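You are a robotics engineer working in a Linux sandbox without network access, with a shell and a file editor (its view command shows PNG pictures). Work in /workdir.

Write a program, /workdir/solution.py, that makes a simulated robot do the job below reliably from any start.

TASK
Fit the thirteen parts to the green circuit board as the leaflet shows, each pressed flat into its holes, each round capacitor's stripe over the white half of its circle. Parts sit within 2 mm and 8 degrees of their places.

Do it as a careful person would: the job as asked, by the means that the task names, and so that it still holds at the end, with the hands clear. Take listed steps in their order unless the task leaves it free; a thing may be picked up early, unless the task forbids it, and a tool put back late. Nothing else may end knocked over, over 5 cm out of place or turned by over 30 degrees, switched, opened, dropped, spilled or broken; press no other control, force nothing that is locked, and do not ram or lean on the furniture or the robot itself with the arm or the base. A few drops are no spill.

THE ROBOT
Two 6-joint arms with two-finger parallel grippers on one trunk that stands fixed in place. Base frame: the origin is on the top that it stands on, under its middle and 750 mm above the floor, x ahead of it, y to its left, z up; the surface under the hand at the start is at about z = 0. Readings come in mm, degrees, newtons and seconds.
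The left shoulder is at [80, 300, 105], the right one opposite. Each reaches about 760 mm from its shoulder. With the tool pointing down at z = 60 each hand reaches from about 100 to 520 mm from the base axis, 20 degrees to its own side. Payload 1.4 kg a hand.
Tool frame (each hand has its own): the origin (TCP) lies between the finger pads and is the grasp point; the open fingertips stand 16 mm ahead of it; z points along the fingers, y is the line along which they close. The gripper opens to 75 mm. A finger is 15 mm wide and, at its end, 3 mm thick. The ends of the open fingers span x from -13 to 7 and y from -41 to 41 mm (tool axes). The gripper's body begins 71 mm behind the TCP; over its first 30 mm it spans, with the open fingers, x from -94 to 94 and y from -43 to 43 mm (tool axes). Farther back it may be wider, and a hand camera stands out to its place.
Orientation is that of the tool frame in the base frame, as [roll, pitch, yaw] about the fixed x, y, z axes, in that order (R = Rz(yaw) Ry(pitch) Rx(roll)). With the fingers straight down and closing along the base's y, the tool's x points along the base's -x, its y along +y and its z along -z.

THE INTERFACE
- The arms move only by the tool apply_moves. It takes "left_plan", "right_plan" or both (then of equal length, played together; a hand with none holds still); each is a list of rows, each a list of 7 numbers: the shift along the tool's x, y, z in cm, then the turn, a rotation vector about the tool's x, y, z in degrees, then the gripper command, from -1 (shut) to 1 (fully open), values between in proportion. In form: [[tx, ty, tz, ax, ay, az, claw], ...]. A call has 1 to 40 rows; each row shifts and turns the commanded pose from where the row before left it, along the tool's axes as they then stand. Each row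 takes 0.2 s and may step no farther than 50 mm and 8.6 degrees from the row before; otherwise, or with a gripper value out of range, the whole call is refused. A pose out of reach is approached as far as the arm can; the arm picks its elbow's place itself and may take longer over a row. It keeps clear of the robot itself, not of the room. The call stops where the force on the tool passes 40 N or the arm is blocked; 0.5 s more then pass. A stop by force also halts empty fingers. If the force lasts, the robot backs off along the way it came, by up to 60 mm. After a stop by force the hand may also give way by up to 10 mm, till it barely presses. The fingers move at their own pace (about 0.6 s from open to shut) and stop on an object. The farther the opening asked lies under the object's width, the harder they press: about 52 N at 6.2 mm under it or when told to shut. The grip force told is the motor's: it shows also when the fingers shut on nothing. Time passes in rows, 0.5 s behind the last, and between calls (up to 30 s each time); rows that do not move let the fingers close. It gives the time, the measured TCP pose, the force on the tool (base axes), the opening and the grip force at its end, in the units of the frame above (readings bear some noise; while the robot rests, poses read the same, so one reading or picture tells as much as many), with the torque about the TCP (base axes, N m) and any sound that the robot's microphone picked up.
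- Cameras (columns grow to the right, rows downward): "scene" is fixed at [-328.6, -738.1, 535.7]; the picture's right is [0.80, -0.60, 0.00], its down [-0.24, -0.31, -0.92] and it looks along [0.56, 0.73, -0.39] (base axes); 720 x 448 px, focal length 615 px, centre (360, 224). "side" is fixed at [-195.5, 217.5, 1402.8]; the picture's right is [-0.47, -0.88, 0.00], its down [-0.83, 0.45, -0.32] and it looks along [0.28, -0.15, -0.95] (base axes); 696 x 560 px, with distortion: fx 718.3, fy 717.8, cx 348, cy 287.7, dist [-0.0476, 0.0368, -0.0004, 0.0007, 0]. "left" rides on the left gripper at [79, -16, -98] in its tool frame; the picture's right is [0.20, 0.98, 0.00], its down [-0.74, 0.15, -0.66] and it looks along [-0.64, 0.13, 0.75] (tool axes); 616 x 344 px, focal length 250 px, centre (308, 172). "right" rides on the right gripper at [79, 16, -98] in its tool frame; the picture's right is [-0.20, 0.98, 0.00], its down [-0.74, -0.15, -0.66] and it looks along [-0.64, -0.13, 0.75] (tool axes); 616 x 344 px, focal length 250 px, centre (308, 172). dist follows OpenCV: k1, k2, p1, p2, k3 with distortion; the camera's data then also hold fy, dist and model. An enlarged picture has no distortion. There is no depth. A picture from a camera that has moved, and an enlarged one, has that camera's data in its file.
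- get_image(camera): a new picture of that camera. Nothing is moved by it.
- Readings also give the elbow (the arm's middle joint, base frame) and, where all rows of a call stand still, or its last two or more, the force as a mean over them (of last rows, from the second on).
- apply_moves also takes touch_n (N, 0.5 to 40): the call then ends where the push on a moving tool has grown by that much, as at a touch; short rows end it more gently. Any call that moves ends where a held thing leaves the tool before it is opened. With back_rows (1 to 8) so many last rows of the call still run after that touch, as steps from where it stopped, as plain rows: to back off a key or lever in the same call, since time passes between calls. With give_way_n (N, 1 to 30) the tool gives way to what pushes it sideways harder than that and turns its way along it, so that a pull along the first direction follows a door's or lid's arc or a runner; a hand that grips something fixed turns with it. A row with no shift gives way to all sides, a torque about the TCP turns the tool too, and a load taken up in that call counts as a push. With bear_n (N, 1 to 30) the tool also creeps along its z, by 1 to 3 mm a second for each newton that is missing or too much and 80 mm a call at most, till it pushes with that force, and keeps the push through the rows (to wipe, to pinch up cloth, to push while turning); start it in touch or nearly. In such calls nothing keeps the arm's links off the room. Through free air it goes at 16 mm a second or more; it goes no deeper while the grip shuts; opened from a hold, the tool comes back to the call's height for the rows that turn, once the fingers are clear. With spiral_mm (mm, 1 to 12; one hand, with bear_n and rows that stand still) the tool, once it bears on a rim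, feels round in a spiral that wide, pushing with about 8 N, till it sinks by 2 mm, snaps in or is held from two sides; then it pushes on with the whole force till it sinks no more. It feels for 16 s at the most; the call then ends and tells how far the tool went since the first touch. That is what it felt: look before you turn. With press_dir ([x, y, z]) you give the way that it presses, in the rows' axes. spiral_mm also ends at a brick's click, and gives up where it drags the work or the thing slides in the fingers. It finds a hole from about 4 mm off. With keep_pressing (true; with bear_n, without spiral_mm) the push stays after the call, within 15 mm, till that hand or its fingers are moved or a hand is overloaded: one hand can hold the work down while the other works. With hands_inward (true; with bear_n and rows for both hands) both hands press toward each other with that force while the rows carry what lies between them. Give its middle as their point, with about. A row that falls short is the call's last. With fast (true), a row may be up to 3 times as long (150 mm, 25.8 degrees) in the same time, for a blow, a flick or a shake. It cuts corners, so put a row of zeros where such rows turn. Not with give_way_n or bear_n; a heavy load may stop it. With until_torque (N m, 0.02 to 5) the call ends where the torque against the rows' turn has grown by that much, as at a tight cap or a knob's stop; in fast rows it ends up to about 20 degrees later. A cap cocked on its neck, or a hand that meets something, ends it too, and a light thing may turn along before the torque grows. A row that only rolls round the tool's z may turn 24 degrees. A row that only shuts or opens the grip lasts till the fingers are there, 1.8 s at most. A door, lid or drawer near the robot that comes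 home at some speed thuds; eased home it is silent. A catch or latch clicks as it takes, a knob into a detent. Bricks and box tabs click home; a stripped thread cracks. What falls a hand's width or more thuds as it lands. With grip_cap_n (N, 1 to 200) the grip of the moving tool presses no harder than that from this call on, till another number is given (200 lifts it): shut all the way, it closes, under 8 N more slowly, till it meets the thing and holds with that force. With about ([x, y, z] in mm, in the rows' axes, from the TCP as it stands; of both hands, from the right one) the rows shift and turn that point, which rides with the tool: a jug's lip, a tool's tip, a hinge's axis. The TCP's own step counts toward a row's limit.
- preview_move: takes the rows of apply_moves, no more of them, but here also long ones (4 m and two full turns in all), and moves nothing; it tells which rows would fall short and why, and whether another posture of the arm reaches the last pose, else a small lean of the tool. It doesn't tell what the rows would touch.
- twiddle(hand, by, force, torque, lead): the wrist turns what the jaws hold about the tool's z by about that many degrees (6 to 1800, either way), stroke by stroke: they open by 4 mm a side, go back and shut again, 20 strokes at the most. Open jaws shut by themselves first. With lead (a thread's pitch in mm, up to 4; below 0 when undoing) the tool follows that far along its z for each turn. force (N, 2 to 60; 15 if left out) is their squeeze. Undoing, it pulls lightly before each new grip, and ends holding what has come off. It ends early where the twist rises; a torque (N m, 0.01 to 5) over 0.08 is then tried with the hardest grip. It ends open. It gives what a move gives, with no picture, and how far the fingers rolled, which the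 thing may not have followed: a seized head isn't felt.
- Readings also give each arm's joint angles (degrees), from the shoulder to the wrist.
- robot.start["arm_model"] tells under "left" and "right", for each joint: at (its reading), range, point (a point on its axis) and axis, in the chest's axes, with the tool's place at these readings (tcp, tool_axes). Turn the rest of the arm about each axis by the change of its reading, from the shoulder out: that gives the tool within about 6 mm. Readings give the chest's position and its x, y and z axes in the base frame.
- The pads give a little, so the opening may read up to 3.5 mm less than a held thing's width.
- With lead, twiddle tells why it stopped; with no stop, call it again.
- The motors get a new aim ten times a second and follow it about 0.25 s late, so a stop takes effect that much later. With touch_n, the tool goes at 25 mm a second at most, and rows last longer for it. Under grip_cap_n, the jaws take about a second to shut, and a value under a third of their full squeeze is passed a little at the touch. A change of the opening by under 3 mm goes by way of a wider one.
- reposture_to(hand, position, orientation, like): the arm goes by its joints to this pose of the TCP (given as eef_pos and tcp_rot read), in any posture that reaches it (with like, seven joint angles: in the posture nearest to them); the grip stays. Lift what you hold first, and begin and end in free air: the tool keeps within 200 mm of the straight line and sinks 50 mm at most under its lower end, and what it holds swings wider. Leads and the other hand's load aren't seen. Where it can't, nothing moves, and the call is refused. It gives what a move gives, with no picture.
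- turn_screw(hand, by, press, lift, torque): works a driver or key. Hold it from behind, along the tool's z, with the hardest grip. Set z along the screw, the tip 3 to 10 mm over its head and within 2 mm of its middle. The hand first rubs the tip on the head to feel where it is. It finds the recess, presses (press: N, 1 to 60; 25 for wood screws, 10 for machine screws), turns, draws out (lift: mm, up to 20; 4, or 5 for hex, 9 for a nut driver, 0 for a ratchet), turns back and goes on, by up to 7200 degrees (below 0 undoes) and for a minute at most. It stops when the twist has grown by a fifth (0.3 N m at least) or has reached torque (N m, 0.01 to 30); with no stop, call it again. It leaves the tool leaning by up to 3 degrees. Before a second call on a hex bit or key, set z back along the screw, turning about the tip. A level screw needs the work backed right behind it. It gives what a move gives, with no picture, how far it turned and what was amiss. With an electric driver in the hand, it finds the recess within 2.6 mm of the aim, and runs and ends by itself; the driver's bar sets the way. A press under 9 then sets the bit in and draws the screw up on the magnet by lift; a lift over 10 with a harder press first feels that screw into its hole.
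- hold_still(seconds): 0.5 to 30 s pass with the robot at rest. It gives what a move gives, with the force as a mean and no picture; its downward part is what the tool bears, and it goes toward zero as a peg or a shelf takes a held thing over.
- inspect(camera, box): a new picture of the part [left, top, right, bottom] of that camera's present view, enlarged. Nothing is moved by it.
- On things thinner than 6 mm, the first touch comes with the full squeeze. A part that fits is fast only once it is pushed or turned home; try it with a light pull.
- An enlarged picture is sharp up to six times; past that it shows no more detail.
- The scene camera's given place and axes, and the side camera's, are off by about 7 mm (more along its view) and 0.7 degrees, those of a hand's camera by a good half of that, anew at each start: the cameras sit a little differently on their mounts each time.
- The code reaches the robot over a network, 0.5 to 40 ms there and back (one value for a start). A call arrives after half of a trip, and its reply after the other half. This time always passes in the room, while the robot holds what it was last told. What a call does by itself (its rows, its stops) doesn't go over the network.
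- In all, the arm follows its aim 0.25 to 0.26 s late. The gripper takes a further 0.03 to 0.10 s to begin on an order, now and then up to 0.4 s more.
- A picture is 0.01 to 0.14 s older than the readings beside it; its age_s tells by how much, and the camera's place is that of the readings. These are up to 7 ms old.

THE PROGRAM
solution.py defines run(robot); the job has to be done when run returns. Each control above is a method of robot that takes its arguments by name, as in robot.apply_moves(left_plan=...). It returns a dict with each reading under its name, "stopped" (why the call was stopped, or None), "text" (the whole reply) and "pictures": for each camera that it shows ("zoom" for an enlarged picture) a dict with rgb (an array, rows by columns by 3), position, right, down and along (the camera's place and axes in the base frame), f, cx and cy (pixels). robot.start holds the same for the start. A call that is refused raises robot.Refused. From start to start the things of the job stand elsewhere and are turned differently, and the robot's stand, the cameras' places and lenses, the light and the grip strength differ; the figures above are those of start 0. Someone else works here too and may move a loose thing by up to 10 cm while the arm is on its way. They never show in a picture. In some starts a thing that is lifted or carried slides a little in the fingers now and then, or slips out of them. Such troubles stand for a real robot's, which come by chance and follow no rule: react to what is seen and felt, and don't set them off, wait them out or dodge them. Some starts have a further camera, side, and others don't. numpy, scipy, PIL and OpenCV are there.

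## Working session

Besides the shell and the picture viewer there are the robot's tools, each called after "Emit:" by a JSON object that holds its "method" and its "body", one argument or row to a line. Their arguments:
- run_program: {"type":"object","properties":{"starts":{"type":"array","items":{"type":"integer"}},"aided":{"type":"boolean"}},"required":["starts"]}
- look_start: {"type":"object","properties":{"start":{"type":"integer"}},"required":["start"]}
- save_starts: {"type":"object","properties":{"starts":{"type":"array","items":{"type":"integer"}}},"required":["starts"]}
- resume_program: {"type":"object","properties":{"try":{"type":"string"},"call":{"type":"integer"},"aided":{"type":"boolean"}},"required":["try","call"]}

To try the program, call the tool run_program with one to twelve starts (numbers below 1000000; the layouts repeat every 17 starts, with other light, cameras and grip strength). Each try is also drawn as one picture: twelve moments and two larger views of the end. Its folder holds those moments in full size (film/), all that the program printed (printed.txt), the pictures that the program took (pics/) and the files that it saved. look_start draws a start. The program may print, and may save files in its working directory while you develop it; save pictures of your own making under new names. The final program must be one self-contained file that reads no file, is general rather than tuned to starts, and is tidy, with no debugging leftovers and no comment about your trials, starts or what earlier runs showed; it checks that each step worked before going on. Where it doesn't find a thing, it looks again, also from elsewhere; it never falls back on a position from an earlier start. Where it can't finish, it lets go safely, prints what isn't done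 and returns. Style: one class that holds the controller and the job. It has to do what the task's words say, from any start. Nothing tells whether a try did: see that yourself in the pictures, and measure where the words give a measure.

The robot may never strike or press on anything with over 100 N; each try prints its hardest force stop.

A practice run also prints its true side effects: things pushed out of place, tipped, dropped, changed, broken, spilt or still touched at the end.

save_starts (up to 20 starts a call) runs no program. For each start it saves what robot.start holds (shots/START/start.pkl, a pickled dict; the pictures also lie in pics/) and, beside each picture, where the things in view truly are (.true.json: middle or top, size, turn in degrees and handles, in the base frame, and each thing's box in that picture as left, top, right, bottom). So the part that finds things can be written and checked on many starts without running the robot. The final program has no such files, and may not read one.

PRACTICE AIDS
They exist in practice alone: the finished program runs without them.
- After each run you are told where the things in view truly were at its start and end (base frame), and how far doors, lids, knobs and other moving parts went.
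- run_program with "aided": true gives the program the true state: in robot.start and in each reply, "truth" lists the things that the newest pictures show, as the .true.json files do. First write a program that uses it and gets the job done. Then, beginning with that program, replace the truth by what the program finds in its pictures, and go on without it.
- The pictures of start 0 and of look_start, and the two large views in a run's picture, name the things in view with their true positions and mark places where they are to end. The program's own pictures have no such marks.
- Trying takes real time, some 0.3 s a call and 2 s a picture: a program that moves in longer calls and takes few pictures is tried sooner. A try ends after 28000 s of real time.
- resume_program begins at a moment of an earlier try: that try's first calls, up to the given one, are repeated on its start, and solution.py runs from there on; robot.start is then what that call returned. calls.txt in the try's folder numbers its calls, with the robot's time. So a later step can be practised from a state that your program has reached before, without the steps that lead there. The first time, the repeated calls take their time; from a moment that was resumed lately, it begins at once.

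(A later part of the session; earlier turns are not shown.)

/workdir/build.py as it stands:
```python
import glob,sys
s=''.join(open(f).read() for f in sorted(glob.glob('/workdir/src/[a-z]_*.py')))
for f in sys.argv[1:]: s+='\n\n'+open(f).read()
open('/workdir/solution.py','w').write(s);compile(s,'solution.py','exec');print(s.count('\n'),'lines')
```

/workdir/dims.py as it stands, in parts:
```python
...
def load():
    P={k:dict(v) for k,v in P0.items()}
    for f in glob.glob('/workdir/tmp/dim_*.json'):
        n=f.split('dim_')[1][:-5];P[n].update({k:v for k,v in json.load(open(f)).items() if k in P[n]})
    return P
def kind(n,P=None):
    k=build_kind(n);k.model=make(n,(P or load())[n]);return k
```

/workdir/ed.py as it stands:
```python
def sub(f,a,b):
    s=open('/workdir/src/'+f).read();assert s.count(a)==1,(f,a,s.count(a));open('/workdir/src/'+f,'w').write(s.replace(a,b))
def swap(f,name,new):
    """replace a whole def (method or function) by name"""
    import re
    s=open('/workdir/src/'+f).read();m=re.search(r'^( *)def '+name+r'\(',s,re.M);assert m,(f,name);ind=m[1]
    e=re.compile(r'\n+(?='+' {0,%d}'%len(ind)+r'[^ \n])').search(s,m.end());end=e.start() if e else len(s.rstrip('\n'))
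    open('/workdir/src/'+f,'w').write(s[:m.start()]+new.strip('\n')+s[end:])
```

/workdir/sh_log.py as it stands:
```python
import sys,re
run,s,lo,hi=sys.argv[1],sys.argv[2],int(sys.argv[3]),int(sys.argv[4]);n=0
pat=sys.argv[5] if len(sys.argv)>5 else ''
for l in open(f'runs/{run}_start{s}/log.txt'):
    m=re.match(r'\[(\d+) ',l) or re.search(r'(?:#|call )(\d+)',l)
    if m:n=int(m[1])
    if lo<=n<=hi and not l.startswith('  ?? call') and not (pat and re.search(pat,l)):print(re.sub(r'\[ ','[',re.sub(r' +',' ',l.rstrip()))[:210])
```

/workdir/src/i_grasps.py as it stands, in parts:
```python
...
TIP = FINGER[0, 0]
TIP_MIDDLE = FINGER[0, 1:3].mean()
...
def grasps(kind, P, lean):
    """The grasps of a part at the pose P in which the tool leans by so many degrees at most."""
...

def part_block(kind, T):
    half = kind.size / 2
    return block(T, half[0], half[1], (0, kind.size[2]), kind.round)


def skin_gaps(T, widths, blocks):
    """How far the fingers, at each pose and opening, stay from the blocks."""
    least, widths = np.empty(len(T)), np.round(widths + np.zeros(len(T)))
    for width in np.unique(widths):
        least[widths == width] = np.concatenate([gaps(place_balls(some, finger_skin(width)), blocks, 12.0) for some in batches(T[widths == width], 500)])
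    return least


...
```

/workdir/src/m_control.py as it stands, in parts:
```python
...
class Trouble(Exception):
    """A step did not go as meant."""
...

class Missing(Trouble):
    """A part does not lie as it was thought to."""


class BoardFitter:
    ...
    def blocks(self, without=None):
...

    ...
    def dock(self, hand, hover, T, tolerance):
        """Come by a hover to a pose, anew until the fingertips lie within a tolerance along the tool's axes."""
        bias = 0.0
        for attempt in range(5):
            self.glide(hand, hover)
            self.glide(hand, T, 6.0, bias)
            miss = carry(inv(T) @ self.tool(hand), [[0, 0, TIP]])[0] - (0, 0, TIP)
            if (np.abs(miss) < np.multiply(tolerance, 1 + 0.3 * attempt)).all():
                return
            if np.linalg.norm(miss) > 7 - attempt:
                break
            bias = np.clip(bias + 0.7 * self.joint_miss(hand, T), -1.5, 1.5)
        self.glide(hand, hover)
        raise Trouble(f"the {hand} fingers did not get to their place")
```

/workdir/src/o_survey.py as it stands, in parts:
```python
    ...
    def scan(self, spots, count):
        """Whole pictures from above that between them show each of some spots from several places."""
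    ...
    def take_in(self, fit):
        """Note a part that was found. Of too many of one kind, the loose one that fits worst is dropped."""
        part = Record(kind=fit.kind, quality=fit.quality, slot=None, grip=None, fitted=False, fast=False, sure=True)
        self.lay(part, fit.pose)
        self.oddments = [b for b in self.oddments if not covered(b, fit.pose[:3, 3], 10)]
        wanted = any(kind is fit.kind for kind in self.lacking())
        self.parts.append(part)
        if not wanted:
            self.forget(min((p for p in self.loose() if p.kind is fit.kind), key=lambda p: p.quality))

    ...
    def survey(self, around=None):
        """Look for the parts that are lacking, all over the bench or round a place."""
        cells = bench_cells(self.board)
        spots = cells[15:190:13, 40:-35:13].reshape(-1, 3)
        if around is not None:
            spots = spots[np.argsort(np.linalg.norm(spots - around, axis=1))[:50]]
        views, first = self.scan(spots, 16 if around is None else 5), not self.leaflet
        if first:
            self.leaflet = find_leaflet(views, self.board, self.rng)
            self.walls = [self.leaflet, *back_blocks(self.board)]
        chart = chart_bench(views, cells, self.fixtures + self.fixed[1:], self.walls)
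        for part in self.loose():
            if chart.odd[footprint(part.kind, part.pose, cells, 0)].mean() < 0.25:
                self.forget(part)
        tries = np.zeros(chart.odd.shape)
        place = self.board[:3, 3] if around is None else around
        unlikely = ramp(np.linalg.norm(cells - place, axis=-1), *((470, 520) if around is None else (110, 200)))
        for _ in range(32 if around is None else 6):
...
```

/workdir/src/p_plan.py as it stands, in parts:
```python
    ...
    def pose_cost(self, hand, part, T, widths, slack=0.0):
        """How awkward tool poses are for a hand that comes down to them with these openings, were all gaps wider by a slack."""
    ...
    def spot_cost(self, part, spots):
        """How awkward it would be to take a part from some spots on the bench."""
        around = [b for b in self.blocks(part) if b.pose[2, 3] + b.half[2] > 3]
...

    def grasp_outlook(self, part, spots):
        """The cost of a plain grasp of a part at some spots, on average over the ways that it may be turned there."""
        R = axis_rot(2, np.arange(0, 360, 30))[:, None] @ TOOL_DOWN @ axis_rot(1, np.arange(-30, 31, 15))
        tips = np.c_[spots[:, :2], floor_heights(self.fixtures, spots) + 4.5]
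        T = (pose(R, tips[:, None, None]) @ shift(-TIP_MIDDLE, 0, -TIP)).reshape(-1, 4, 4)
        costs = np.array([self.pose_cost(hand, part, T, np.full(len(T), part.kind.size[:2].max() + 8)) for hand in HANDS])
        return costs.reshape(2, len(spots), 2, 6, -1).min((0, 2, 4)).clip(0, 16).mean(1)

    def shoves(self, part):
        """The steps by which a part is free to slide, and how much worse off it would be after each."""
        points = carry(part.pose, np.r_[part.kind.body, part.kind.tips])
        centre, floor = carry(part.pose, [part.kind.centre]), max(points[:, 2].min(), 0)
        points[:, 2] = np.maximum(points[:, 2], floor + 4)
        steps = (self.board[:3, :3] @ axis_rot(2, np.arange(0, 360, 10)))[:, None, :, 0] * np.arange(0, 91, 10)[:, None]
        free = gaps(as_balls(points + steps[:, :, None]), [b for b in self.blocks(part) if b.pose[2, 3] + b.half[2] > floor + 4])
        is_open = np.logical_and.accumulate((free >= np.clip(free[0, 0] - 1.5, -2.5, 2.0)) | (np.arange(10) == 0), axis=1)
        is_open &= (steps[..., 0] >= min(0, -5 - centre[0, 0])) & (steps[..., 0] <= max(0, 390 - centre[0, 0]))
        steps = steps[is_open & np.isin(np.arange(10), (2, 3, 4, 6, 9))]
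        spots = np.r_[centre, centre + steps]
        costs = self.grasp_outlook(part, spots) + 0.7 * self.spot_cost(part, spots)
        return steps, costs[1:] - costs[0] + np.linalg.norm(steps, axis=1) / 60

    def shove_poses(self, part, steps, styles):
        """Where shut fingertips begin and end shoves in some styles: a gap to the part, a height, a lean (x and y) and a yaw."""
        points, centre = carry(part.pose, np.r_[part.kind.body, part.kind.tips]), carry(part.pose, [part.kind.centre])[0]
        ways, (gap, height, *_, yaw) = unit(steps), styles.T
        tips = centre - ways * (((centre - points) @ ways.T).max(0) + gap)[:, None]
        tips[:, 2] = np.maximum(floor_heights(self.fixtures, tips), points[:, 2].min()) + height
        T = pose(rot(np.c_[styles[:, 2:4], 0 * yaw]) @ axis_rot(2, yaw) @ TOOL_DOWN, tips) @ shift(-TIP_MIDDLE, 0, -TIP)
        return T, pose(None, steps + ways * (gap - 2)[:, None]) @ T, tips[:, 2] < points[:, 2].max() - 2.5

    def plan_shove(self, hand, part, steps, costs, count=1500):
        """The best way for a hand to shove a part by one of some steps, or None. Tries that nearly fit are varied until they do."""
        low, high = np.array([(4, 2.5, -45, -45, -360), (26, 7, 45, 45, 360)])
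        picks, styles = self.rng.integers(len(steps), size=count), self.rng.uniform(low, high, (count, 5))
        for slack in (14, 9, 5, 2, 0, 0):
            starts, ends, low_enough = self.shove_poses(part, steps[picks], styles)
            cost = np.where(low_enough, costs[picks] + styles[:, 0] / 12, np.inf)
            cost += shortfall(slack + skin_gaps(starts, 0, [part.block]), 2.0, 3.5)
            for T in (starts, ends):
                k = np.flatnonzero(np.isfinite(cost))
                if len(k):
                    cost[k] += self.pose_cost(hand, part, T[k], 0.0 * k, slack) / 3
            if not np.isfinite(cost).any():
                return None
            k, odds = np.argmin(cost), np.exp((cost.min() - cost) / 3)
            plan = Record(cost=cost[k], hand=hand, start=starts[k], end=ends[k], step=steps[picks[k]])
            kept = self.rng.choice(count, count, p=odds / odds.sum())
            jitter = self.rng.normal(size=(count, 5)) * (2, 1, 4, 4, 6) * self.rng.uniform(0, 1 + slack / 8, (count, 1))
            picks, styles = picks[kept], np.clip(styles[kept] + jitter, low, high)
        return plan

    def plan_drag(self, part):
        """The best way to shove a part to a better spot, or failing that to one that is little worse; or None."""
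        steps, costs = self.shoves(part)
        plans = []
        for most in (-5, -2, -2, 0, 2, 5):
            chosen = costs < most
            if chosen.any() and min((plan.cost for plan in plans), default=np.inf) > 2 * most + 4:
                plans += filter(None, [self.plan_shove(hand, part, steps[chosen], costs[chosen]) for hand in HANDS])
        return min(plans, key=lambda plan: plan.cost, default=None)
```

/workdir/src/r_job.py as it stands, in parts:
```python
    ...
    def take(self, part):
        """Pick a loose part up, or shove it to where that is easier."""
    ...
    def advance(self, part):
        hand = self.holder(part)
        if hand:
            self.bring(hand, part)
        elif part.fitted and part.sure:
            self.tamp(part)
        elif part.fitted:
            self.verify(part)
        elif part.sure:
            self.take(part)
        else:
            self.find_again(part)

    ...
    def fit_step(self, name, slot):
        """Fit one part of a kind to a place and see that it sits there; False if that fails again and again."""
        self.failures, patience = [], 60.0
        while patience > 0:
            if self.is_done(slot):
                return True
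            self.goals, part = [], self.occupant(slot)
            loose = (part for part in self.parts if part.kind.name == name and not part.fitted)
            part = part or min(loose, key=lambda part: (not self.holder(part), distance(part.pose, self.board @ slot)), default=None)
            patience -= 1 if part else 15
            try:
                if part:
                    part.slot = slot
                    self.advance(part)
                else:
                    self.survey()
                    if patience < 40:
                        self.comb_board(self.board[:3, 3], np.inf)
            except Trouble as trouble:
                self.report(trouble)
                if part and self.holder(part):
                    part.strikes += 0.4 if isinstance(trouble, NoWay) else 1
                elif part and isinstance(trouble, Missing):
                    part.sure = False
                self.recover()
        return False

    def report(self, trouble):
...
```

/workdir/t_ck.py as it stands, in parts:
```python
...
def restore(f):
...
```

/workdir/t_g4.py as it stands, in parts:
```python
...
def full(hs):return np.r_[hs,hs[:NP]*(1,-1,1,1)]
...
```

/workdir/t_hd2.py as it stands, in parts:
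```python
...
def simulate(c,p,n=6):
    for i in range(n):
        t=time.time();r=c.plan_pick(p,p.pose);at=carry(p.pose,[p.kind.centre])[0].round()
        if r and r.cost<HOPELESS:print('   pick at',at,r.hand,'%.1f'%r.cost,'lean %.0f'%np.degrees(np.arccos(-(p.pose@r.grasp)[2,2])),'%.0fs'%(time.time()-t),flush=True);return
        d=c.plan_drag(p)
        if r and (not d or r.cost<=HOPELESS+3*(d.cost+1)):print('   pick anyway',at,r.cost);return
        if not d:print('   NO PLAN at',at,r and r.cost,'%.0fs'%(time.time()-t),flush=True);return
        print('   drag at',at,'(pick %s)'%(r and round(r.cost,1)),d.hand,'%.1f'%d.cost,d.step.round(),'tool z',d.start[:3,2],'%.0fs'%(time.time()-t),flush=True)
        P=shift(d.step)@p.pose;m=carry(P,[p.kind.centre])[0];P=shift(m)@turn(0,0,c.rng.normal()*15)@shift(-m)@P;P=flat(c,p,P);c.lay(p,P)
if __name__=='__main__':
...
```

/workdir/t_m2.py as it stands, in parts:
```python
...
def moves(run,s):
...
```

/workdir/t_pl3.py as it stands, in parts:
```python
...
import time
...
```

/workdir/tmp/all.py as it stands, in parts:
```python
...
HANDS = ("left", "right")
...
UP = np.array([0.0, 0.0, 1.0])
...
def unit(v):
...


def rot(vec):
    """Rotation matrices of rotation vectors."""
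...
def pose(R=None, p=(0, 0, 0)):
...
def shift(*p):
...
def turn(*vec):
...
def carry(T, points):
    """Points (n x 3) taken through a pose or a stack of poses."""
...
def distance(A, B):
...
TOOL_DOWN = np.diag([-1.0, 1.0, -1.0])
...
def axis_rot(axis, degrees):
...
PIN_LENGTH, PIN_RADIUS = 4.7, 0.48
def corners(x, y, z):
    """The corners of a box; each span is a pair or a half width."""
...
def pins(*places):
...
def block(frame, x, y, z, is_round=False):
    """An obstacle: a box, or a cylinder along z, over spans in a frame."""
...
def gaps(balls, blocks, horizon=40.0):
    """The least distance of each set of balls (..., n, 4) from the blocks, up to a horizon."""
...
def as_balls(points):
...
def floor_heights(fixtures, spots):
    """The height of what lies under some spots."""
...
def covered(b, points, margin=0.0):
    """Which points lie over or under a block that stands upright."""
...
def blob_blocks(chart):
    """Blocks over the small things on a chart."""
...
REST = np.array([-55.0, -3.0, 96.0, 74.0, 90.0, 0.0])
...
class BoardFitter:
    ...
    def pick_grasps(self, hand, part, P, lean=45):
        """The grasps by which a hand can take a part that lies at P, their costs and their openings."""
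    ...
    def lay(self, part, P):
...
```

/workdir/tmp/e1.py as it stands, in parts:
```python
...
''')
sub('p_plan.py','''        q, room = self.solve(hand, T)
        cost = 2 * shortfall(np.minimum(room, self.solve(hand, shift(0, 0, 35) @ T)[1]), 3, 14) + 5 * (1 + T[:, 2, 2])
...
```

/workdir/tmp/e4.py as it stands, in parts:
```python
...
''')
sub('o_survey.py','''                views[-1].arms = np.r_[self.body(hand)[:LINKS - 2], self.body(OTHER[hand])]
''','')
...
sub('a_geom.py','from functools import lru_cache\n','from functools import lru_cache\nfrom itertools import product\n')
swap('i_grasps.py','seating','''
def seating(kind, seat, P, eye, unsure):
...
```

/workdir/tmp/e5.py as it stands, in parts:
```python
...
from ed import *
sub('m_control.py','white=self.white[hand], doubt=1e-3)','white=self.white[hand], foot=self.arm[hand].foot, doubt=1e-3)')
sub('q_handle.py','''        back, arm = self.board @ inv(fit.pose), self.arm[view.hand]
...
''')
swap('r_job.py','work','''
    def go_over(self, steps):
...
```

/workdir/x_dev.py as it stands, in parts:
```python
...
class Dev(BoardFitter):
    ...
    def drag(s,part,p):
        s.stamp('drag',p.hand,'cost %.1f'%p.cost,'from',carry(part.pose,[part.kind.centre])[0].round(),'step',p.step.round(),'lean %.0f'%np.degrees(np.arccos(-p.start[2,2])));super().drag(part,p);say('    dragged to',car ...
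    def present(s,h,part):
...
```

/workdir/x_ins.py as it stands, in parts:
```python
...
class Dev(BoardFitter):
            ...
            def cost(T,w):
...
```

View /workdir/tmp/a.png

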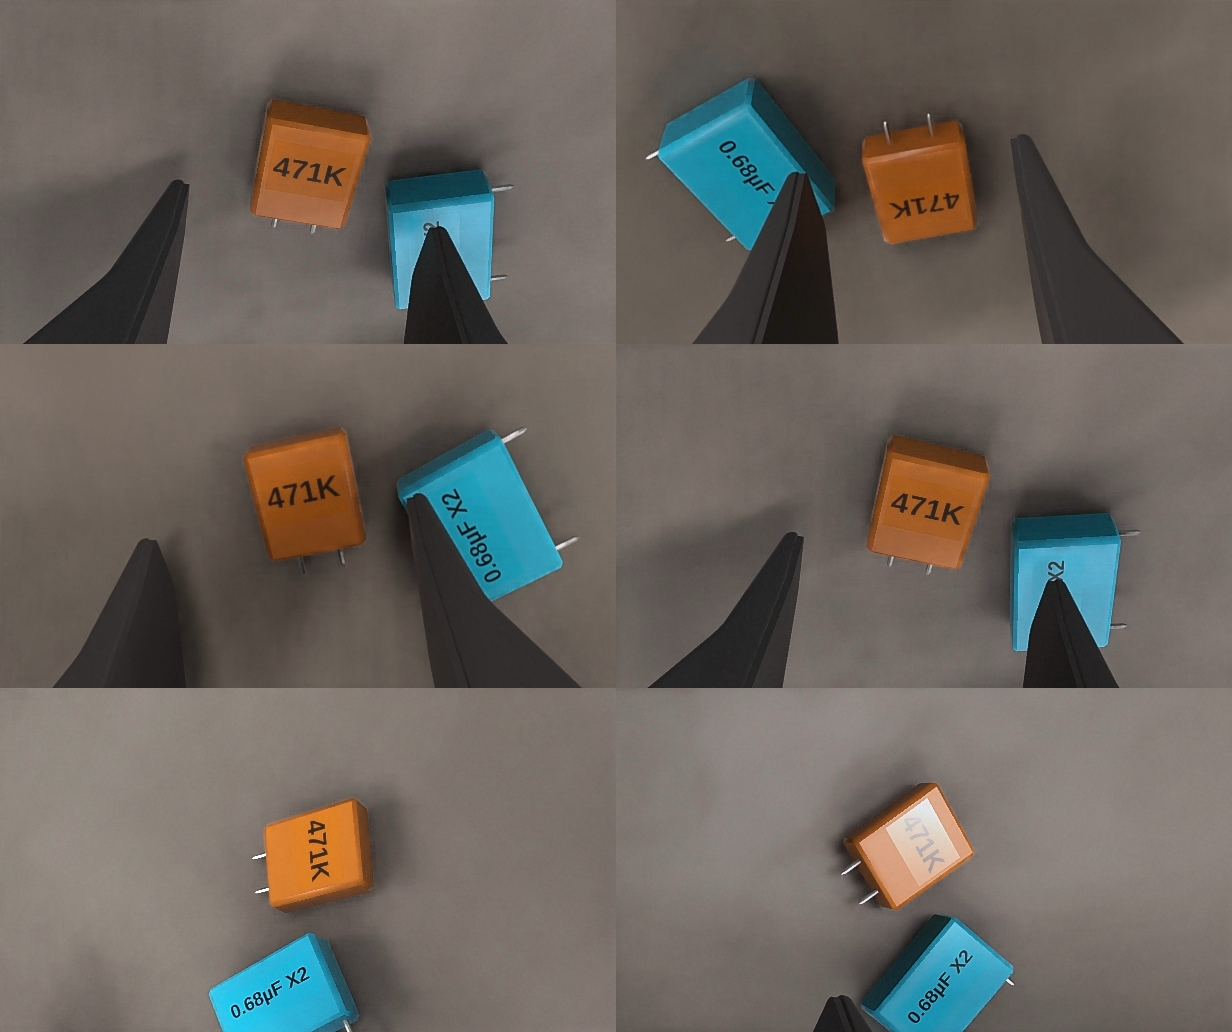

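```bash
cd /workdir; export OMP_NUM_THREADS=1; cat > t_c9.py <<'E'
from t_hd import *
import glob
fs=sorted(glob.glob('runs/032_start200/v/ck*.pkl'))
for f in fs:
    c=restore(f);p=[p for p in c.parts if p.kind.name.startswith('film')]
    if p and (f==fs[1] or np.abs(p[0].pose-last).max()>3):last=p[0].pose;print(f[-8:],carry(last,[p[0].kind.centre])[0].round(),'pins toward %.0f'%np.degrees(np.arctan2(-last[1,2],-last[0,2])))
c=restore(fs[-1])
for h in HANDS:put(c,h,REST)
c.failures=[]
for b in c.walls[:2]+c.fixtures[:1]:
    k=carry(b.pose,corners(*b.half));print(k.min(0).round(),k.max(0).round())
p=[p for p in c.parts if p.kind.name.startswith('film')][0];P0=flat0=p.pose;m=carry(P0,[p.kind.centre])[0];a0=np.degrees(np.arctan2(-P0[1,2],-P0[0,2]))
for xy in ((415,213),(405,215),(395,200),(395,210),(395,222),(385,200),(385,212),(385,225),(381,180)):
    out=[]
    for a in range(0,180,10):
        P=shift(*xy,5)@turn(0,0,a-a0)@shift(-m)@P0;c.lay(p,P);o=c.pick_grasps('left',p,P);out.append('%4.0f'%o.cost.min() if len(o.cost) else '   -')
    print(xy,' '.join(out))
E
python3 t_c9.py
```

```text
0345.pkl [415. 214.   2.] pins toward -65
0355.pkl [392. 205.   2.] pins toward -65
0362.pkl [391. 204.   6.] pins toward -64
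0388.pkl [387. 221.   4.] pins toward -64
0403.pkl [387. 199.   4.] pins toward -70
0410.pkl [395. 200.   5.] pins toward -65
0605.pkl [382. 211.   4.] pins toward -65
0628.pkl [388. 230.   5.] pins toward -63
0635.pkl [382. 226.   5.] pins toward -69
0643.pkl [389. 206.   5.] pins toward -69
0650.pkl [392. 204.   4.] pins toward -68
0658.pkl [386. 219.   4.] pins toward -68
0673.pkl [387. 197.   4.] pins toward -73
0679.pkl [393. 196.   3.] pins toward -65
0698.pkl [393. 197.   6.] pins toward -65
0828.pkl [394. 197.   3.] pins toward -65
0847.pkl [394. 196.   6.] pins toward -65
0884.pkl [395. 196.   2.] pins toward -65
0915.pkl [394. 197.   6.] pins toward -65
[ 386. -244. -141.] [806. 193. 268.]
[393. 249.   0.] [ 773. 1477.   71.]
[177. 139.   0.] [365. 305.  14.]
(415, 213)    6    7  inf  inf  inf  inf  inf  inf  inf  inf  inf  inf  inf  inf  inf  inf  inf  inf
(405, 215)    6    5    5    5  inf  inf  inf  inf  inf  inf  inf  inf  inf  inf  inf  inf  inf    8
(395, 200)  inf  inf  inf  inf  inf  inf  inf  inf  inf  inf  inf  inf  inf  inf    6    4    3    4
(395, 210)    3    3    5    4    5    9  inf  inf  inf  inf  inf  inf  inf  inf  inf    5    3    3
(395, 222)  inf    6    4    3    3    1    3  inf  inf  inf  inf  inf  inf  inf  inf  inf  inf  inf
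(385, 200)    2    6  inf  inf  inf    8    8  inf  inf  inf  inf    8  inf    8    4    2    2    2
(385, 212)    2    2    2    2    3    4    4    7  inf  inf  inf  inf  inf  inf    6    3    2    2
(385, 225)    4    4    4    4    3    3    4    6  inf  inf  inf  inf  inf  inf  inf  inf  inf  inf
(381, 180)    2    4  inf  inf  inf  inf  inf  inf  inf  inf  inf  inf  inf  inf  inf    4    2    2
```

```bash
cd /workdir; export OMP_NUM_THREADS=1; cp -r src src_bak_1140; python3 - <<'E'
from ed import *
swap('p_plan.py','grasp_outlook','''    def grasp_outlook(self, part, spots, spins):
        """The cost that a plain grasp of a part is likely to have at some spots, once it has turned by roughly each of some angles."""
        yaws = np.arange(0, 180, 15)
        R = axis_rot(2, np.r_[yaws, yaws + 180])[:, None] @ TOOL_DOWN @ axis_rot(1, np.arange(-30, 31, 15))
        tips = np.c_[spots[:, :2], floor_heights(self.fixtures, spots) + 4.5]
        T = (pose(R, tips[:, None, None]) @ shift(-TIP_MIDDLE, 0, -TIP)).reshape(-1, 4, 4)
        costs = np.array([self.pose_cost(hand, part, T, np.full(len(T), part.kind.size[:2].max() + 8)) for hand in HANDS])
        costs = costs.reshape(2, len(spots), 2, len(yaws), -1).min((0, 2, 4)).clip(0, 16)
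        closing = (part.pose @ grasps(part.kind, part.pose, 62))[:, :2, 1]
        fitting = np.unique(np.round(np.degrees(np.arctan2(-closing[:, 0], closing[:, 1])) / 15)).astype(int)
        turned = costs[:, (fitting + np.arange(len(yaws))[:, None]) % len(yaws)].min(-1, initial=16)
        odds = np.exp(3 * np.cos(np.radians(2 * (yaws[:, None] - spins)))) + 1.5
        return turned @ (odds / odds.sum(0))
''')
swap('p_plan.py','shoves','''    def shoves(self, part):
        """The steps by which a part is free to slide, where to push it for each, and how much worse off it would be after that.

        On a short step it may be pushed off its middle, so that it turns.
        """
        points = carry(part.pose, np.r_[part.kind.body, part.kind.tips])
        centre, floor = carry(part.pose, [part.kind.centre])[0], max(points[:, 2].min(), 0)
        points[:, 2] = np.maximum(points[:, 2], floor + 4)
        steps = (self.board[:3, :3] @ axis_rot(2, np.arange(0, 360, 10)))[:, None, :, 0] * np.arange(0, 91, 10)[:, None]
        free = gaps(as_balls(points + steps[:, :, None]), [b for b in self.blocks(part) if b.pose[2, 3] + b.half[2] > floor + 4])
        is_open = np.logical_and.accumulate((free >= np.clip(free[0, 0] - 1.5, -2.5, 2.0)) | (np.arange(10) == 0), axis=1)
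        is_open &= (steps[..., 0] >= min(0, -5 - centre[0])) & (steps[..., 0] <= max(0, 400 - centre[0]))
        steps, sides = steps[is_open & np.isin(np.arange(10), (2, 3, 4, 6, 9))], np.array([0, -1, 1])
        spots, lengths = centre + np.r_[[np.zeros(3)], steps], np.linalg.norm(steps, axis=1)[:, None]
        costs = self.grasp_outlook(part, spots, 35 * sides) + 0.7 * self.spot_cost(part, spots)[:, None]
        costs = costs[1:] - costs[0, 0] + lengths / 60 + np.where(sides, np.where(lengths < 35, 1, np.inf), 0)
        right, backs = np.cross(unit(steps), UP), np.arange(-15, 35.0)
        offsets = right[:, None] * (sides * ((carry(part.pose, part.kind.body) - centre) @ right.T).max(0)[:, None] * 0.7)[..., None]
        lines = centre + offsets[:, :, None] - unit(steps)[:, None, None] * backs[:, None]
        reach = np.where(gaps(as_balls(lines)[..., None, :], [pinned_block(part.kind, part.pose)]) < 1, backs, 0).max(-1)
        touches = centre + offsets - unit(steps)[:, None] * reach[..., None]
        return np.repeat(steps, len(sides), axis=0), touches.reshape(-1, 3), costs.ravel()
''')
swap('p_plan.py','shove_poses','''    def shove_poses(self, part, steps, touches, styles):
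        """Where shut fingertips begin and end shoves in some styles: a gap to the part, a height, a lean (x and y) and a yaw."""
        heights, (gap, height, *_, yaw) = carry(part.pose, part.kind.body)[:, 2], styles.T
        tips = touches - unit(steps) * gap[:, None]
        tips[:, 2] = np.maximum(floor_heights(self.fixtures, tips), heights.min()) + height
        T = pose(rot(np.c_[styles[:, 2:4], 0 * yaw]) @ axis_rot(2, yaw) @ TOOL_DOWN, tips) @ shift(-TIP_MIDDLE, 0, -TIP)
        return T, pose(None, steps + unit(steps) * (gap - 2)[:, None]) @ T, tips[:, 2] < heights.max() - 2.5
''')
sub('p_plan.py','def plan_shove(self, hand, part, steps, costs, count=1500):','def plan_shove(self, hand, part, steps, touches, costs, count=1500):')
sub('p_plan.py','self.shove_poses(part, steps[picks], styles)','self.shove_poses(part, steps[picks], touches[picks], styles)')
sub('p_plan.py','skin_gaps(starts, 0, [part.block])','skin_gaps(starts, 0, [pinned_block(part.kind, part.pose)])')
sub('p_plan.py','end=ends[k], step=steps[picks[k]])','end=ends[k], step=steps[picks[k]], touch=touches[picks[k]])')
sub('p_plan.py','''        steps, costs = self.shoves(part)
''','''        steps, touches, costs = self.shoves(part)
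''')
sub('p_plan.py','''            chosen = costs < most
            if chosen.any() and''','''            k = np.flatnonzero(costs < most)
            if len(k) and''')
sub('p_plan.py','steps[chosen], costs[chosen])','steps[k], touches[k], costs[k])')
sub('i_grasps.py','''def part_block(kind, T):
    half = kind.size / 2
    return block(T, half[0], half[1], (0, kind.size[2]), kind.round)
''','''def part_block(kind, T, pins=0.0):
    """A block over a part's body, and over so much of its pins."""
    half = kind.size / 2
    return block(T, half[0], half[1], (-pins, kind.size[2]), kind.round)
''')
s=open('src/p_plan.py').read().replace('pinned_block(part.kind, part.pose)','part_block(part.kind, part.pose, PIN_LENGTH)');open('src/p_plan.py','w').write(s)
# a blocked way down calls for a new look round
sub('m_control.py','''class Missing(Trouble):''','''class Blocked(Trouble):
    """Something kept the fingers from their place."""


class Missing(Trouble):''')
sub('m_control.py','''raise Trouble(f"the {hand} fingers did not get to their place")''','''raise Blocked(f"the {hand} fingers did not get to their place")''')
sub('r_job.py','''                elif part and isinstance(trouble, Missing):
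                    part.sure = False
''','''                elif part and isinstance(trouble, Missing):
                    part.sure = False
                elif part and isinstance(trouble, (Blocked, Stopped)):
                    part.hemmed = not part.fitted
''')
sub('r_job.py','''        elif part.sure:
            self.take(part)
''','''        elif part.hemmed:
            part.hemmed = False
            self.survey(carry(part.pose, [part.kind.centre])[0])
        elif part.sure:
            self.take(part)
''')
sub('o_survey.py','fitted=False, fast=False, sure=True)','fitted=False, fast=False, sure=True, hemmed=False)')
sub('o_survey.py','''        views, first = self.scan(spots, 16 if around is None else 5), not self.leaflet
        if first:
''','''        views = self.scan(spots, 16 if around is None else 5)
        if not self.leaflet:
''')
sub('o_survey.py','''        if first:
            self.oddments = [b for b in blob_blocks(chart) if not any(covered(b, part.pose[:3, 3]) for part in self.parts)]
''','''        unknown = [b for b in blob_blocks(chart) if not any(covered(b, part.pose[:3, 3]) for part in self.parts)]
        radius = np.inf if around is None else 110
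        self.oddments = [b for b in self.oddments if distance(b.pose, shift(place)) > radius]
        self.oddments += [b for b in unknown if distance(b.pose, shift(place)) <= radius]
''')
s=open('t_hd2.py').read()
s=s.replace("turn(0,0,c.rng.normal()*15)","turn(0,0,c.rng.normal()*8+3*np.cross(d.touch-at,unit(d.step))[2])").replace("d.step.round(),","d.step.round(),'lever %.0f'%np.cross(d.touch-at,unit(d.step))[2],")
open('t_hd2.py','w').write(s)
E
python3 build.py x_dev.py; (timeout 550 python3 t_hd2.py 9 9 0 1 2 3 > tmp/h1.txt 2>&1 &) ; timeout 550 python3 t_hd2.py 4 5 6 7 8 > tmp/h2.txt 2>&1; sleep 25; cat tmp/h1.txt tmp/h2.txt
```

```text
3064 lines
== 81 film
   drag at [415. 211.   5.] (pick None) left -5.9 [-26. -15.   0.] lever 7 tool z [ 0.6  -0.07 -0.8 ] 3s
   pick at [389. 196.   5.] left 7.3 lean 30 1s
== 81 film
   drag at [415. 211.   5.] (pick None) left -5.9 [-26. -15.   0.] lever 7 tool z [ 0.6  -0.07 -0.8 ] 3s
   pick at [389. 196.   5.] left 7.3 lean 30 1s
== ('029', 81, 'silver', (156, 262))
   drag at [156. 262.   9.] (pick None) left -3.4 [-10. -17.   0.] lever 13 tool z [-0.47 -0.2  -0.86] 4s
   pick at [146. 245.   7.] left 14.2 lean 20 1s
== ('029', 82, 'varistor', (437, 59))
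   drag at [437.  59.   4.] (pick None) right -12.5 [-38. -14.   0.] lever -0 tool z [ 0.3   0.35 -0.89] 3s
   pick at [399.  45.   4.] right 6.5 lean 10 1s
== ('029', 83, 'terminal', (502, -223))
   drag at [ 502. -223.    4.] (pick None) right -18.2 [-90.  -1.   0.] lever -0 tool z [ 0.23  0.38 -0.9 ] 2s
   pick at [ 412. -224.    6.] right 6.6 lean 30 1s
== ('029', 83, 'inlet', (383, 378))
   drag at [383. 378.   7.] (pick None) left -13.8 [-30.  52.   0.] lever -1 tool z [ 0.35  0.36 -0.87] 2s
   pick at [352. 429.   8.] left 4.9 lean 20 1s
== ('029', 84, 'film', (294, 767))
   drag at [294. 767.  11.] (pick None) left -14.4 [-35.  20.   0.] lever -0 tool z [ 0.08  0.22 -0.97] 2s
   pick at [260. 787.   5.] left 17.3 lean 20 0s
== ('029', 176, 'film', (29, 69))
   drag at [29. 69.  5.] (pick None) left -10.5 [-30.  52.   0.] lever 0 tool z [-0.57 -0.08 -0.81] 4s
   pick at [ -1. 121.   5.] left 10.9 lean 20 1s
== ('029', 176, 'small', (111, -229))
   drag at [ 111. -229.    7.] (pick None) right -18.1 [-16.  89.   0.] lever 0 tool z [-0.17 -0.4  -0.9 ] 5s
   pick at [  95. -140.    6.] right 3.8 lean 20 3s
== ('029', 177, 'varistor', (37, 163))
   drag at [ 37. 163.   4.] (pick None) left -10.7 [  7. -39.   0.] lever 0 tool z [ 0.58 -0.23 -0.78] 4s
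   pick at [ 43. 124.   4.] right 3.0 lean 0 2s
== ('029', 177, 'terminal', (7, -160))
   pick at [   4. -163.    5.] left 8.6 lean 20 1s
```

```bash
cd /workdir; cat > opt.json <<'E'
{"troubles":8,"step_limit":600,"limit":900,
"200":{"only":["film capacitor"]},
"211":{"only":["terminal","varistor"]}}
E
sed -i "s/'step',p.step.round(),'lean/'step',p.step.round(),'touch',p.touch.round(),'lean/" x_dev.py; python3 build.py x_dev.py
```

```text
3064 lines
```

Emit:
{"method": "run_program", "body": {
  "starts": [200,211],
  "aided": true
}}

```text
start 200: the program ran to its end; ended at 1007 s after 739 calls; force stops 0; side effects: none; picture: runs/033_start200/film.png
truly, at the start (base frame, mm): black mains inlet middle [204.0, 323.0, 8.0], turned 130.0 degrees; yellow film capacitor middle [419.0, 213.0, 5.0], turned 115.0 degrees; blue varistor middle [336.0, 370.0, 4.0], turned -133.0 degrees; mains choke middle [114.0, -16.0, 14.0], turned 156.0 degrees; large black capacitor middle [151.0, 204.0, 12.0], turned -91.0 degrees; silver heat sink middle [159.0, 266.0, 10.0], turned 52.0 degrees; yellow transformer middle [105.0, 83.0, 17.0], turned -108.0 degrees; black heat sink middle [177.0, -4.0, 7.0], turned 49.0 degrees; green terminal block middle [92.0, -110.0, 6.0], turned -157.0 degrees; copper rod coil middle [221.0, -159.0, 7.0], turned 106.0 degrees; small green capacitor middle [430.0, -292.0, 6.0], turned -104.0 degrees; small green capacitor middle [98.0, -170.0, 6.0], turned 116.0 degrees; small green capacitor middle [251.0, -347.0, 20.0], turned -29.0 degrees; small spares box middle [448.0, 285.0, 51.0], turned -90.0 degrees; small spares box middle [445.0, 349.0, 51.0], turned -91.0 degrees; small spares box middle [445.0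, 285.0, 17.0], turned -92.0 degrees
truly, at the end (base frame, mm): black mains inlet middle [204.0, 323.0, 8.0], turned 130.0 degrees; yellow film capacitor middle [477.0, 229.0, 5.0], turned 177.0 degrees; blue varistor middle [336.0, 370.0, 4.0], turned -133.0 degrees; mains choke middle [114.0, -16.0, 14.0], turned 156.0 degrees; large black capacitor middle [151.0, 204.0, 12.0], turned -91.0 degrees; silver heat sink middle [159.0, 266.0, 10.0], turned 52.0 degrees; yellow transformer middle [105.0, 83.0, 17.0], turned -108.0 degrees; black heat sink middle [177.0, -4.0, 7.0], turned 49.0 degrees; green terminal block middle [92.0, -110.0, 6.0], turned -157.0 degrees; copper rod coil middle [221.0, -159.0, 7.0], turned 106.0 degrees; small green capacitor middle [430.0, -292.0, 6.0], turned -104.0 degrees; small green capacitor middle [98.0, -170.0, 6.0], turned 116.0 degrees; small green capacitor middle [251.0, -347.0, 20.0], turned -29.0 degrees; yellow-label adapter lead middle [249.0, -531.0, 4.0]; yellow-label wall adapter middle [346.0, -504.0, 13.0], turned -94.0 degrees; yellow-ring barrel plug middle [352.0, -563.0, 6.0], turned -94.0 degrees
Not fitted: terminal, inlet, varistor, film capacitor, coil, choke, small capacitor, small capacitor, small capacitor, transformer, large capacitor, silver heat sink, black heat sink

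start 211: the program ran to its end; ended at 687 s after 559 calls; force stops 0; side effects: none; picture: runs/033_start211/film.png
truly, at the start (base frame, mm): black mains inlet middle [88.0, -13.0, 8.0], turned 130.0 degrees; yellow film capacitor middle [145.0, 179.0, 5.0], turned -111.0 degrees; blue varistor middle [38.0, 166.0, 4.0], turned 163.0 degrees; mains choke middle [169.0, 91.0, 14.0], turned 61.0 degrees; large black capacitor middle [128.0, 376.0, 18.0], turned 104.0 degrees; silver heat sink middle [365.0, 147.0, 8.0], turned 55.0 degrees; yellow transformer middle [347.0, 396.0, 17.0], turned -134.0 degrees; black heat sink middle [147.0, -57.0, 7.0], turned -71.0 degrees; green terminal block middle [7.0, -160.0, 6.0], turned 121.0 degrees; copper rod coil middle [296.0, -340.0, 7.0], turned 42.0 degrees; small green capacitor middle [481.0, -214.0, 6.0], turned 95.0 degrees; small green capacitor middle [178.0, -71.0, 6.0], turned -162.0 degrees; small green capacitor middle [186.0, -159.0, 25.0], turned 46.0 degrees; small spares box middle [448.0, 335.0, 51.0], turned -90.0 degrees; small spares box middle [445.0, 335.0, 17.0], turned -92.0 degrees; small spares box middle [445.0, 399.0, 51.0], turned -91.0 degrees
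truly, at the end (base frame, mm): black mains inlet middle [88.0, -13.0, 8.0], turned 130.0 degrees; yellow film capacitor middle [145.0, 179.0, 5.0], turned -111.0 degrees; blue varistor middle [297.0, 94.0, 30.0], turned 90.0 degrees; mains choke middle [143.0, 136.0, 14.0], turned 61.0 degrees; large black capacitor middle [128.0, 376.0, 18.0], turned 104.0 degrees; silver heat sink middle [365.0, 147.0, 8.0], turned 55.0 degrees; yellow transformer middle [347.0, 396.0, 17.0], turned -134.0 degrees; black heat sink middle [147.0, -57.0, 7.0], turned -71.0 degrees; green terminal block middle [301.0, -70.0, 27.0], turned -90.0 degrees; copper rod coil middle [296.0, -340.0, 7.0], turned 42.0 degrees; small green capacitor middle [481.0, -214.0, 6.0], turned 95.0 degrees; small green capacitor middle [178.0, -71.0, 6.0], turned -162.0 degrees; small green capacitor middle [186.0, -159.0, 25.0], turned 46.0 degrees; yellow-label adapter lead middle [249.0, -481.0, 4.0]; yellow-label wall adapter middle [346.0, -454.0, 13.0], turned -94.0 degrees; yellow-ring barrel plug middle [352.0, -513.0, 6.0], turned -94.0 degrees
Not fitted: inlet, film capacitor, coil, choke, small capacitor, small capacitor, small capacitor, transformer, large capacitor, silver heat sink, black heat sink
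```

```bash
cd /workdir; python3 t_sum.py 033; python3 sh_log.py 033 200 330 560 "^  trail" | cut -c1-200 | head -90
```

```text
200 end rss 213 1007s cpu 196 | film@141:GeVeee!e!e!e!e!e!e!e!!FAIL film@471:e!e!e!e!e!e!e!e!!FAIL film@537:e!e!e!e!e!e!e!e!!FAIL film@604:e!e!e!e!e!e!e!e!!FAIL film@670:e!e!e!e!e!e!e!e!!FAIL
211 end rss 230 687s cpu 53 | terminal@141:PHI.**m varistor@411:GePHI!ePHI.**m
40 Missing no hand can take the 
1 Trouble the has the fingers 
[331 372s cpu 39] examine [180. 149. 0.] nothing 2
[339 382s cpu 40] examine [183. -190. 0.] nothing 2
[347 392s cpu 42] examine [354. 140. 0.] nothing 2
[355 402s cpu 43] examine [357. -346. 0.] nothing 2
[355 402s cpu 43] surveyed, lacking [] oddments 2
[355 402s cpu 46] drag left cost -4.2 from [415. 212. 5.] step [-28. -10. 0.] touch [424. 223. 5.] lean 29
 land [-0.54 0.49 -1.14 -0.13 -0.01 0.35] room -3 F [-1.0, -0.8, 1.7]
 dragged to [385. 202. 5.]
[372 434s cpu 47] examine [385. 202. 5.] nothing 2
[372 434s cpu 47] survey [385.47 201.62 4.51]
[392 467s cpu 47] scanned 5
[400 480s cpu 50] examine [474. 230. 0.] film capacitor [473. 226. 4.] up [-1. 0.01 -0. ] sup 0.55 col 0.91 score 179 lead 10.1
[407 486s cpu 51] examine [360. 146. 0.] nothing 2
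[413 494s cpu 53] examine [360. 299. 0.] nothing 2
[413 494s cpu 53] surveyed, lacking [] oddments 2
 TROUBLE Missing no hand can take the film capacitor @ ['advance', 'take', 'take']
[421 507s cpu 56] examine [472. 228. 4.] film capacitor [473. 227. 4.] up [-1. 0.01 -0.01] sup 0.69 col 0.97 score 241 lead 31.5
 TROUBLE Missing no hand can take the film capacitor @ ['advance', 'take', 'take']
[429 521s cpu 60] examine [472. 229. 4.] film capacitor [472. 226. 6.] up [-1. -0. -0.01] sup 0.63 col 0.98 score 201 lead 33.3
 TROUBLE Missing no hand can take the film capacitor @ ['advance', 'take', 'take']
[438 534s cpu 64] examine [472. 228. 6.] film capacitor [471. 226. 5.] up [-1. 0.01 0. ] sup 0.62 col 0.95 score 207 lead 11.4
 TROUBLE Missing no hand can take the film capacitor @ ['advance', 'take', 'take']
[446 547s cpu 68] examine [470. 228. 5.] film capacitor [472. 226. 6.] up [1. -0.01 -0. ] sup 0.61 col 0.93 score 199 lead 11.6
 TROUBLE Missing no hand can take the film capacitor @ ['advance', 'take', 'take']
[454 560s cpu 71] examine [471. 228. 6.] film capacitor [472. 226. 7.] up [1. -0. -0.] sup 0.74 col 0.98 score 245 lead 29.9
 TROUBLE Missing no hand can take the film capacitor @ ['advance', 'take', 'take']
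[463 574s cpu 75] examine [471. 228. 7.] film capacitor [473. 226. 2.] up [-1. 0.01 -0. ] sup 0.70 col 0.98 score 243 lead 49.5
 TROUBLE Missing no hand can take the film capacitor @ ['advance', 'take', 'take']
[471 587s cpu 78] examine [472. 228. 2.] film capacitor [473. 226. 4.] up [1. -0.01 -0.01] sup 0.72 col 0.98 score 239 lead 26.2
 TROUBLE Missing no hand can take the film capacitor @ ['advance', 'take', 'take']
[471 587s cpu 82] FAILED film capacitor
[471 587s cpu 82] ========= film capacitor
[479 599s cpu 82] examine [472. 228. 4.] film capacitor [473. 226. 5.] up [-1. 0.01 0. ] sup 0.78 col 0.95 score 262 lead 36.7
 TROUBLE Missing no hand can take the film capacitor @ ['advance', 'take', 'take']
[488 613s cpu 86] examine [472. 228. 5.] film capacitor [473. 227. 3.] up [1. -0. 0.] sup 0.61 col 0.99 score 204 lead 29.0
 TROUBLE Missing no hand can take the film capacitor @ ['advance', 'take', 'take']
[496 625s cpu 89] examine [472. 229. 3.] film capacitor [473. 226. 3.] up [-1. 0. -0.03] sup 0.68 col 0.97 score 232 lead 30.5
 TROUBLE Missing no hand can take the film capacitor @ ['advance', 'take', 'take']
[504 637s cpu 92] examine [472. 228. 3.] film capacitor [472. 226. 5.] up [1. -0. -0.] sup 0.74 col 0.98 score 249 lead 27.6
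 TROUBLE Missing no hand can take the film capacitor @ ['advance', 'take', 'take']
[512 651s cpu 96] examine [472. 228. 5.] film capacitor [472. 226. 6.] up [1. -0. 0.] sup 0.63 col 0.95 score 211 lead 11.1
 TROUBLE Missing no hand can take the film capacitor @ ['advance', 'take', 'take']
[521 665s cpu 100] examine [471. 228. 6.] film capacitor [473. 226. 6.] up [1. -0. 0.] sup 0.73 col 0.98 score 241 lead 32.6
 TROUBLE Missing no hand can take the film capacitor @ ['advance', 'take', 'take']
[529 677s cpu 103] examine [472. 228. 6.] film capacitor [472. 226. 6.] up [-1. 0. -0.] sup 0.71 col 0.88 score 232 lead 30.7
 TROUBLE Missing no hand can take the film capacitor @ ['advance', 'take', 'take']
[537 690s cpu 107] examine [471. 228. 6.] film capacitor [473. 226. 4.] up [-1. 0.01 -0. ] sup 0.69 col 0.98 score 237 lead 53.0
 TROUBLE Missing no hand can take the film capacitor @ ['advance', 'take', 'take']
[537 690s cpu 110] FAILED film capacitor
[537 690s cpu 110] ========= film capacitor
[546 703s cpu 110] examine [472. 229. 4.] film capacitor [473. 226. 4.] up [-1. 0.01 0. ] sup 0.78 col 0.98 score 265 lead 30.7
 TROUBLE Missing no hand can take the film capacitor @ ['advance', 'take', 'take']
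[554 715s cpu 114] examine [472. 228. 4.] film capacitor [473. 227. 5.] up [-1. 0.01 -0.01] sup 0.73 col 0.98 score 253 lead 31.5
 TROUBLE Missing no hand can take the film capacitor @ ['advance', 'take', 'take']
```

```bash
cd /workdir; export OMP_NUM_THREADS=1; ls runs/033_start200/film; sed -n 356,373p runs/033_start200/calls.txt | cut -c1-150; python3 - <<'E'
import pickle,re
f=open('/workdir/runs/033_start200/moves.pkl','rb')
while True:
    try:d=pickle.load(f)
    except EOFError:break
    if 355<=d['n']<=368:
        t=d['text'];h=d['hand'];print(d['n'],h,*[l for l in t.split('\n') if l.startswith((h+'_eef',h+'_wrist','time','heard'))],(d['q']-d['commands'][-1]).round(1))
E
python3 sh_log.py 033 211 400 480 "^  trail" | cut -c1-160 | head -40
```

```text
00_0s.png
01_37s.png
02_78s.png
03_105s.png
04_161s.png
05_233s.png
06_325s.png
07_452s.png
08_622s.png
09_731s.png
10_860s.png
11_1007s.png
356 405.9 s preview_move
357 408.4 s apply_moves
358 409.0 s preview_move
359 414.5 s apply_moves
360 415.8 s apply_moves
361 418.1 s apply_moves
362 420.0 s apply_moves
363 421.9 s apply_moves
364 423.1 s apply_moves
365 425.0 s apply_moves
366 425.8 s reposture_to
367 425.8 s preview_move
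368 428.0 s apply_moves
369 428.0 s inspect
370 428.0 s preview_move
371 434.4 s apply_moves
372 434.4 s inspect
373 434.7 s preview_move
357 right time_s: 408.4 right_eef_pos: [206.3, -505.7, 177.3] right_wrist_force: [2.8, -1.8, 1.7] [ 0.4  1.2 -1.2 -0.5  1.   1.1]
359 left time_s: 414.5 left_eef_pos: [413.0, 223.2, 71.3] left_wrist_force: [-0.8, -1.3, 2.3] [ 0.8 -0.9 -1.1  1.3  1.3  1.1]
360 left time_s: 415.8 left_eef_pos: [413.1, 223.7, 67.9] left_wrist_force: [-0.1, -0.9, 2.2] [ 0.5 -1.1 -0.6  0.7  0.7  0.9]
361 left time_s: 418.1 left_eef_pos: [430.8, 226.7, 32.0] left_wrist_force: [-1.0, -0.8, 1.7] [ 0.5 -1.1 -0.9  1.2  1.   0.6]
362 left time_s: 420.0 left_eef_pos: [412.5, 218.0, 30.3] left_wrist_force: [4.7, 0.1, -1.1] [-0.2  1.2 -0.7  0.8 -0.6 -0.7]
363 left time_s: 421.9 left_eef_pos: [394.0, 211.4, 30.7] left_wrist_force: [3.3, -0.9, -0.5] [-0.3  1.1 -0.9 -0.9 -0.8 -0.7]
364 left time_s: 423.1 left_eef_pos: [397.7, 212.7, 34.5] left_wrist_force: [-2.6, -0.3, -1.6] [ 0.7 -0.4  1.4 -1.2  1.   1. ]
365 left time_s: 425.0 left_eef_pos: [397.1, 211.9, 73.7] left_wrist_force: [-0.8, -0.7, -2.8] [ 0.2  1.1  1.5 -1.2  0.1  0.1]
368 left time_s: 428.0 left_eef_pos: [334.2, 206.1, 112.9] left_wrist_force: [2.5, -0.4, -0.7] [-0.5  1.2 -1.1 -1.1 -1.3  1. ]
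[402 472s cpu 44] measure
 MEASURED terminal [0.01 0.01 -0.55 -0.04 -0. 0.02]
[411 485s cpu 44] done terminal
[411 485s cpu 44] ========= varistor
[411 485s cpu 48] drag left cost -13.1 from [37. 163. 4.] step [46. -39. 0.] touch [28. 171. 4.] lean 16
 land [1.31 0.5 1. 0.08 -0.19 -0.04] room -1 F [-1.0, 0.6, 1.6]
 dragged to [83. 126. 4.]
[430 517s cpu 48] examine [83. 126. 4.] varistor [83. 121. 4.] up [-1. 0. -0.01] sup 0.73 col 0.98 score 195 lead 30.9
 plan left cost 3.1 at [80. 122. 4.] up [-1. 0. -0.01] tip [3. -0. 4.] lean 1 open 32
[430 517s cpu 49] pick
 #433 fit [-0. -0.58 0.15 -0.46 0.09 0.27] sup 0.79 col 0.97 len 136 swell -0.2
 land [-1.17 2.87 -0.63 -0.3 0.37 -0.38] room -2 F [0.0, 1.0, 4.2]
 land [0.28 -1.24 -0.44 0.07 -0.11 0.25] room -2 F [0.6, -0.9, 3.5]
 grasp opening 16.7 of 18.0 force 53
 #440 fit [0.52 0.03 -0.07 0.07 -0.08 -1.02] sup 0.77 col 0.98 len 102 swell 0.4
[440 530s cpu 49] hand_over left cost 2.5 taken tip [0. 1. 13.] z [0. 0.34 -0.94]
 #443 fit [-0. -0.08 -0.01 -0.01 0.46 -0.91] sup 0.82 col 0.99 len 102 swell 0.7
 #446 fit [-0.57 1.82 -0.5 -0.75 -0.1 -0.18] sup 0.77 col 1.00 len 69 swell 0.1
 #448 fit [-0.41 1.09 0.12 -0.63 -0.1 -0.49] sup 0.78 col 0.98 len 67 swell -0.1
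 land [1.13 2.78 -1.06 -0.51 0.19 -0.2 ] room -1 F [-2.4, -2.8, -1.0]
 land [0.93 -0.11 -1.02 -0.05 -0.16 0.29] room 2 F [-1.1, -2.4, -0.1]
 grasp opening 6.8 of 8.0 force 53
 #457 fit [0.31 0.13 0.12 0.13 -0.01 0.14] sup 0.75 col 1.00 len 62 swell 0.1
[457 551s cpu 49] insert right tip [0.1 0.1 13.9] z [-0. 0.34 -0.94]
 #464 fit [-0.07 0.14 -0.01 -0.04 -0.73 -0.02] sup 0.64 col 0.77 len 62 swell -0.6
 TROUBLE Trouble the varistor has left the right fingers @ ['advance', 'bring', 'bring', 'insert', 'insert', 'check_hold']
[474 574s cpu 50] examine [296. 88. 44.] varistor [294. 103. 26.] up [1. -0.01 0.01] sup 0.74 col 0.94 score 186 lead 31.1
 plan left cost 3.9 at [294. 105. 26.] up [1. -0.01 0.01] tip [-3. 0. 4.] lean 1 open 32
[474 574s cpu 51] pick
 #477 fit [0.7 0.7 0.22 -0.28 0.18 0.4 ] sup 0.79 col 0.96 len 136 swell -0.4
 land [0.2 -0.18 0.2 -0.17 0.17 0.22] room -3 F [0.9, -0.7, 1.4]
 grasp opening 16.7 of 18.0 force 53
```

```bash
cd /workdir; export OMP_NUM_THREADS=1; cat > t_c9.py <<'E'
from t_hd2 import *
import glob
fs=sorted(glob.glob('runs/033_start200/v/ck*.pkl'))
for give in (4,8,12):
    c=restore(fs[-1])
    for h in HANDS:put(c,h,REST)
    c.failures=[]
    c.walls=[Record(pose=b.pose,half=b.half-give,round=False) for b in c.walls]
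    p=[p for p in c.parts if p.kind.name.startswith('film')][0]
    print('give',give);simulate(c,p)
E
python3 t_c9.py
```

```text
give 4
   drag at [472. 228.   6.] (pick None) left -1.0 [-60.   0.   0.] lever 0 tool z [ 0.32 -0.03 -0.95] 2s
   drag at [412. 228.   5.] (pick None) left -8.2 [-23. -19.   0.] lever 8 tool z [ 0.62  0.2  -0.76] 2s
   pick at [389. 209.   5.] left 7.5 lean 20 1s
give 8
   drag at [472. 228.   6.] (pick None) left -5.9 [-85. -31.   0.] lever 0 tool z [ 0.49  0.04 -0.87] 1s
   pick at [387. 197.   5.] left 8.9 lean 30 0s
give 12
   drag at [472. 228.   6.] (pick None) left -11.4 [-78. -45.   0.] lever 0 tool z [ 0.51  0.06 -0.86] 1s
   pick at [394. 183.   5.] left 11.9 lean 30 1s
```

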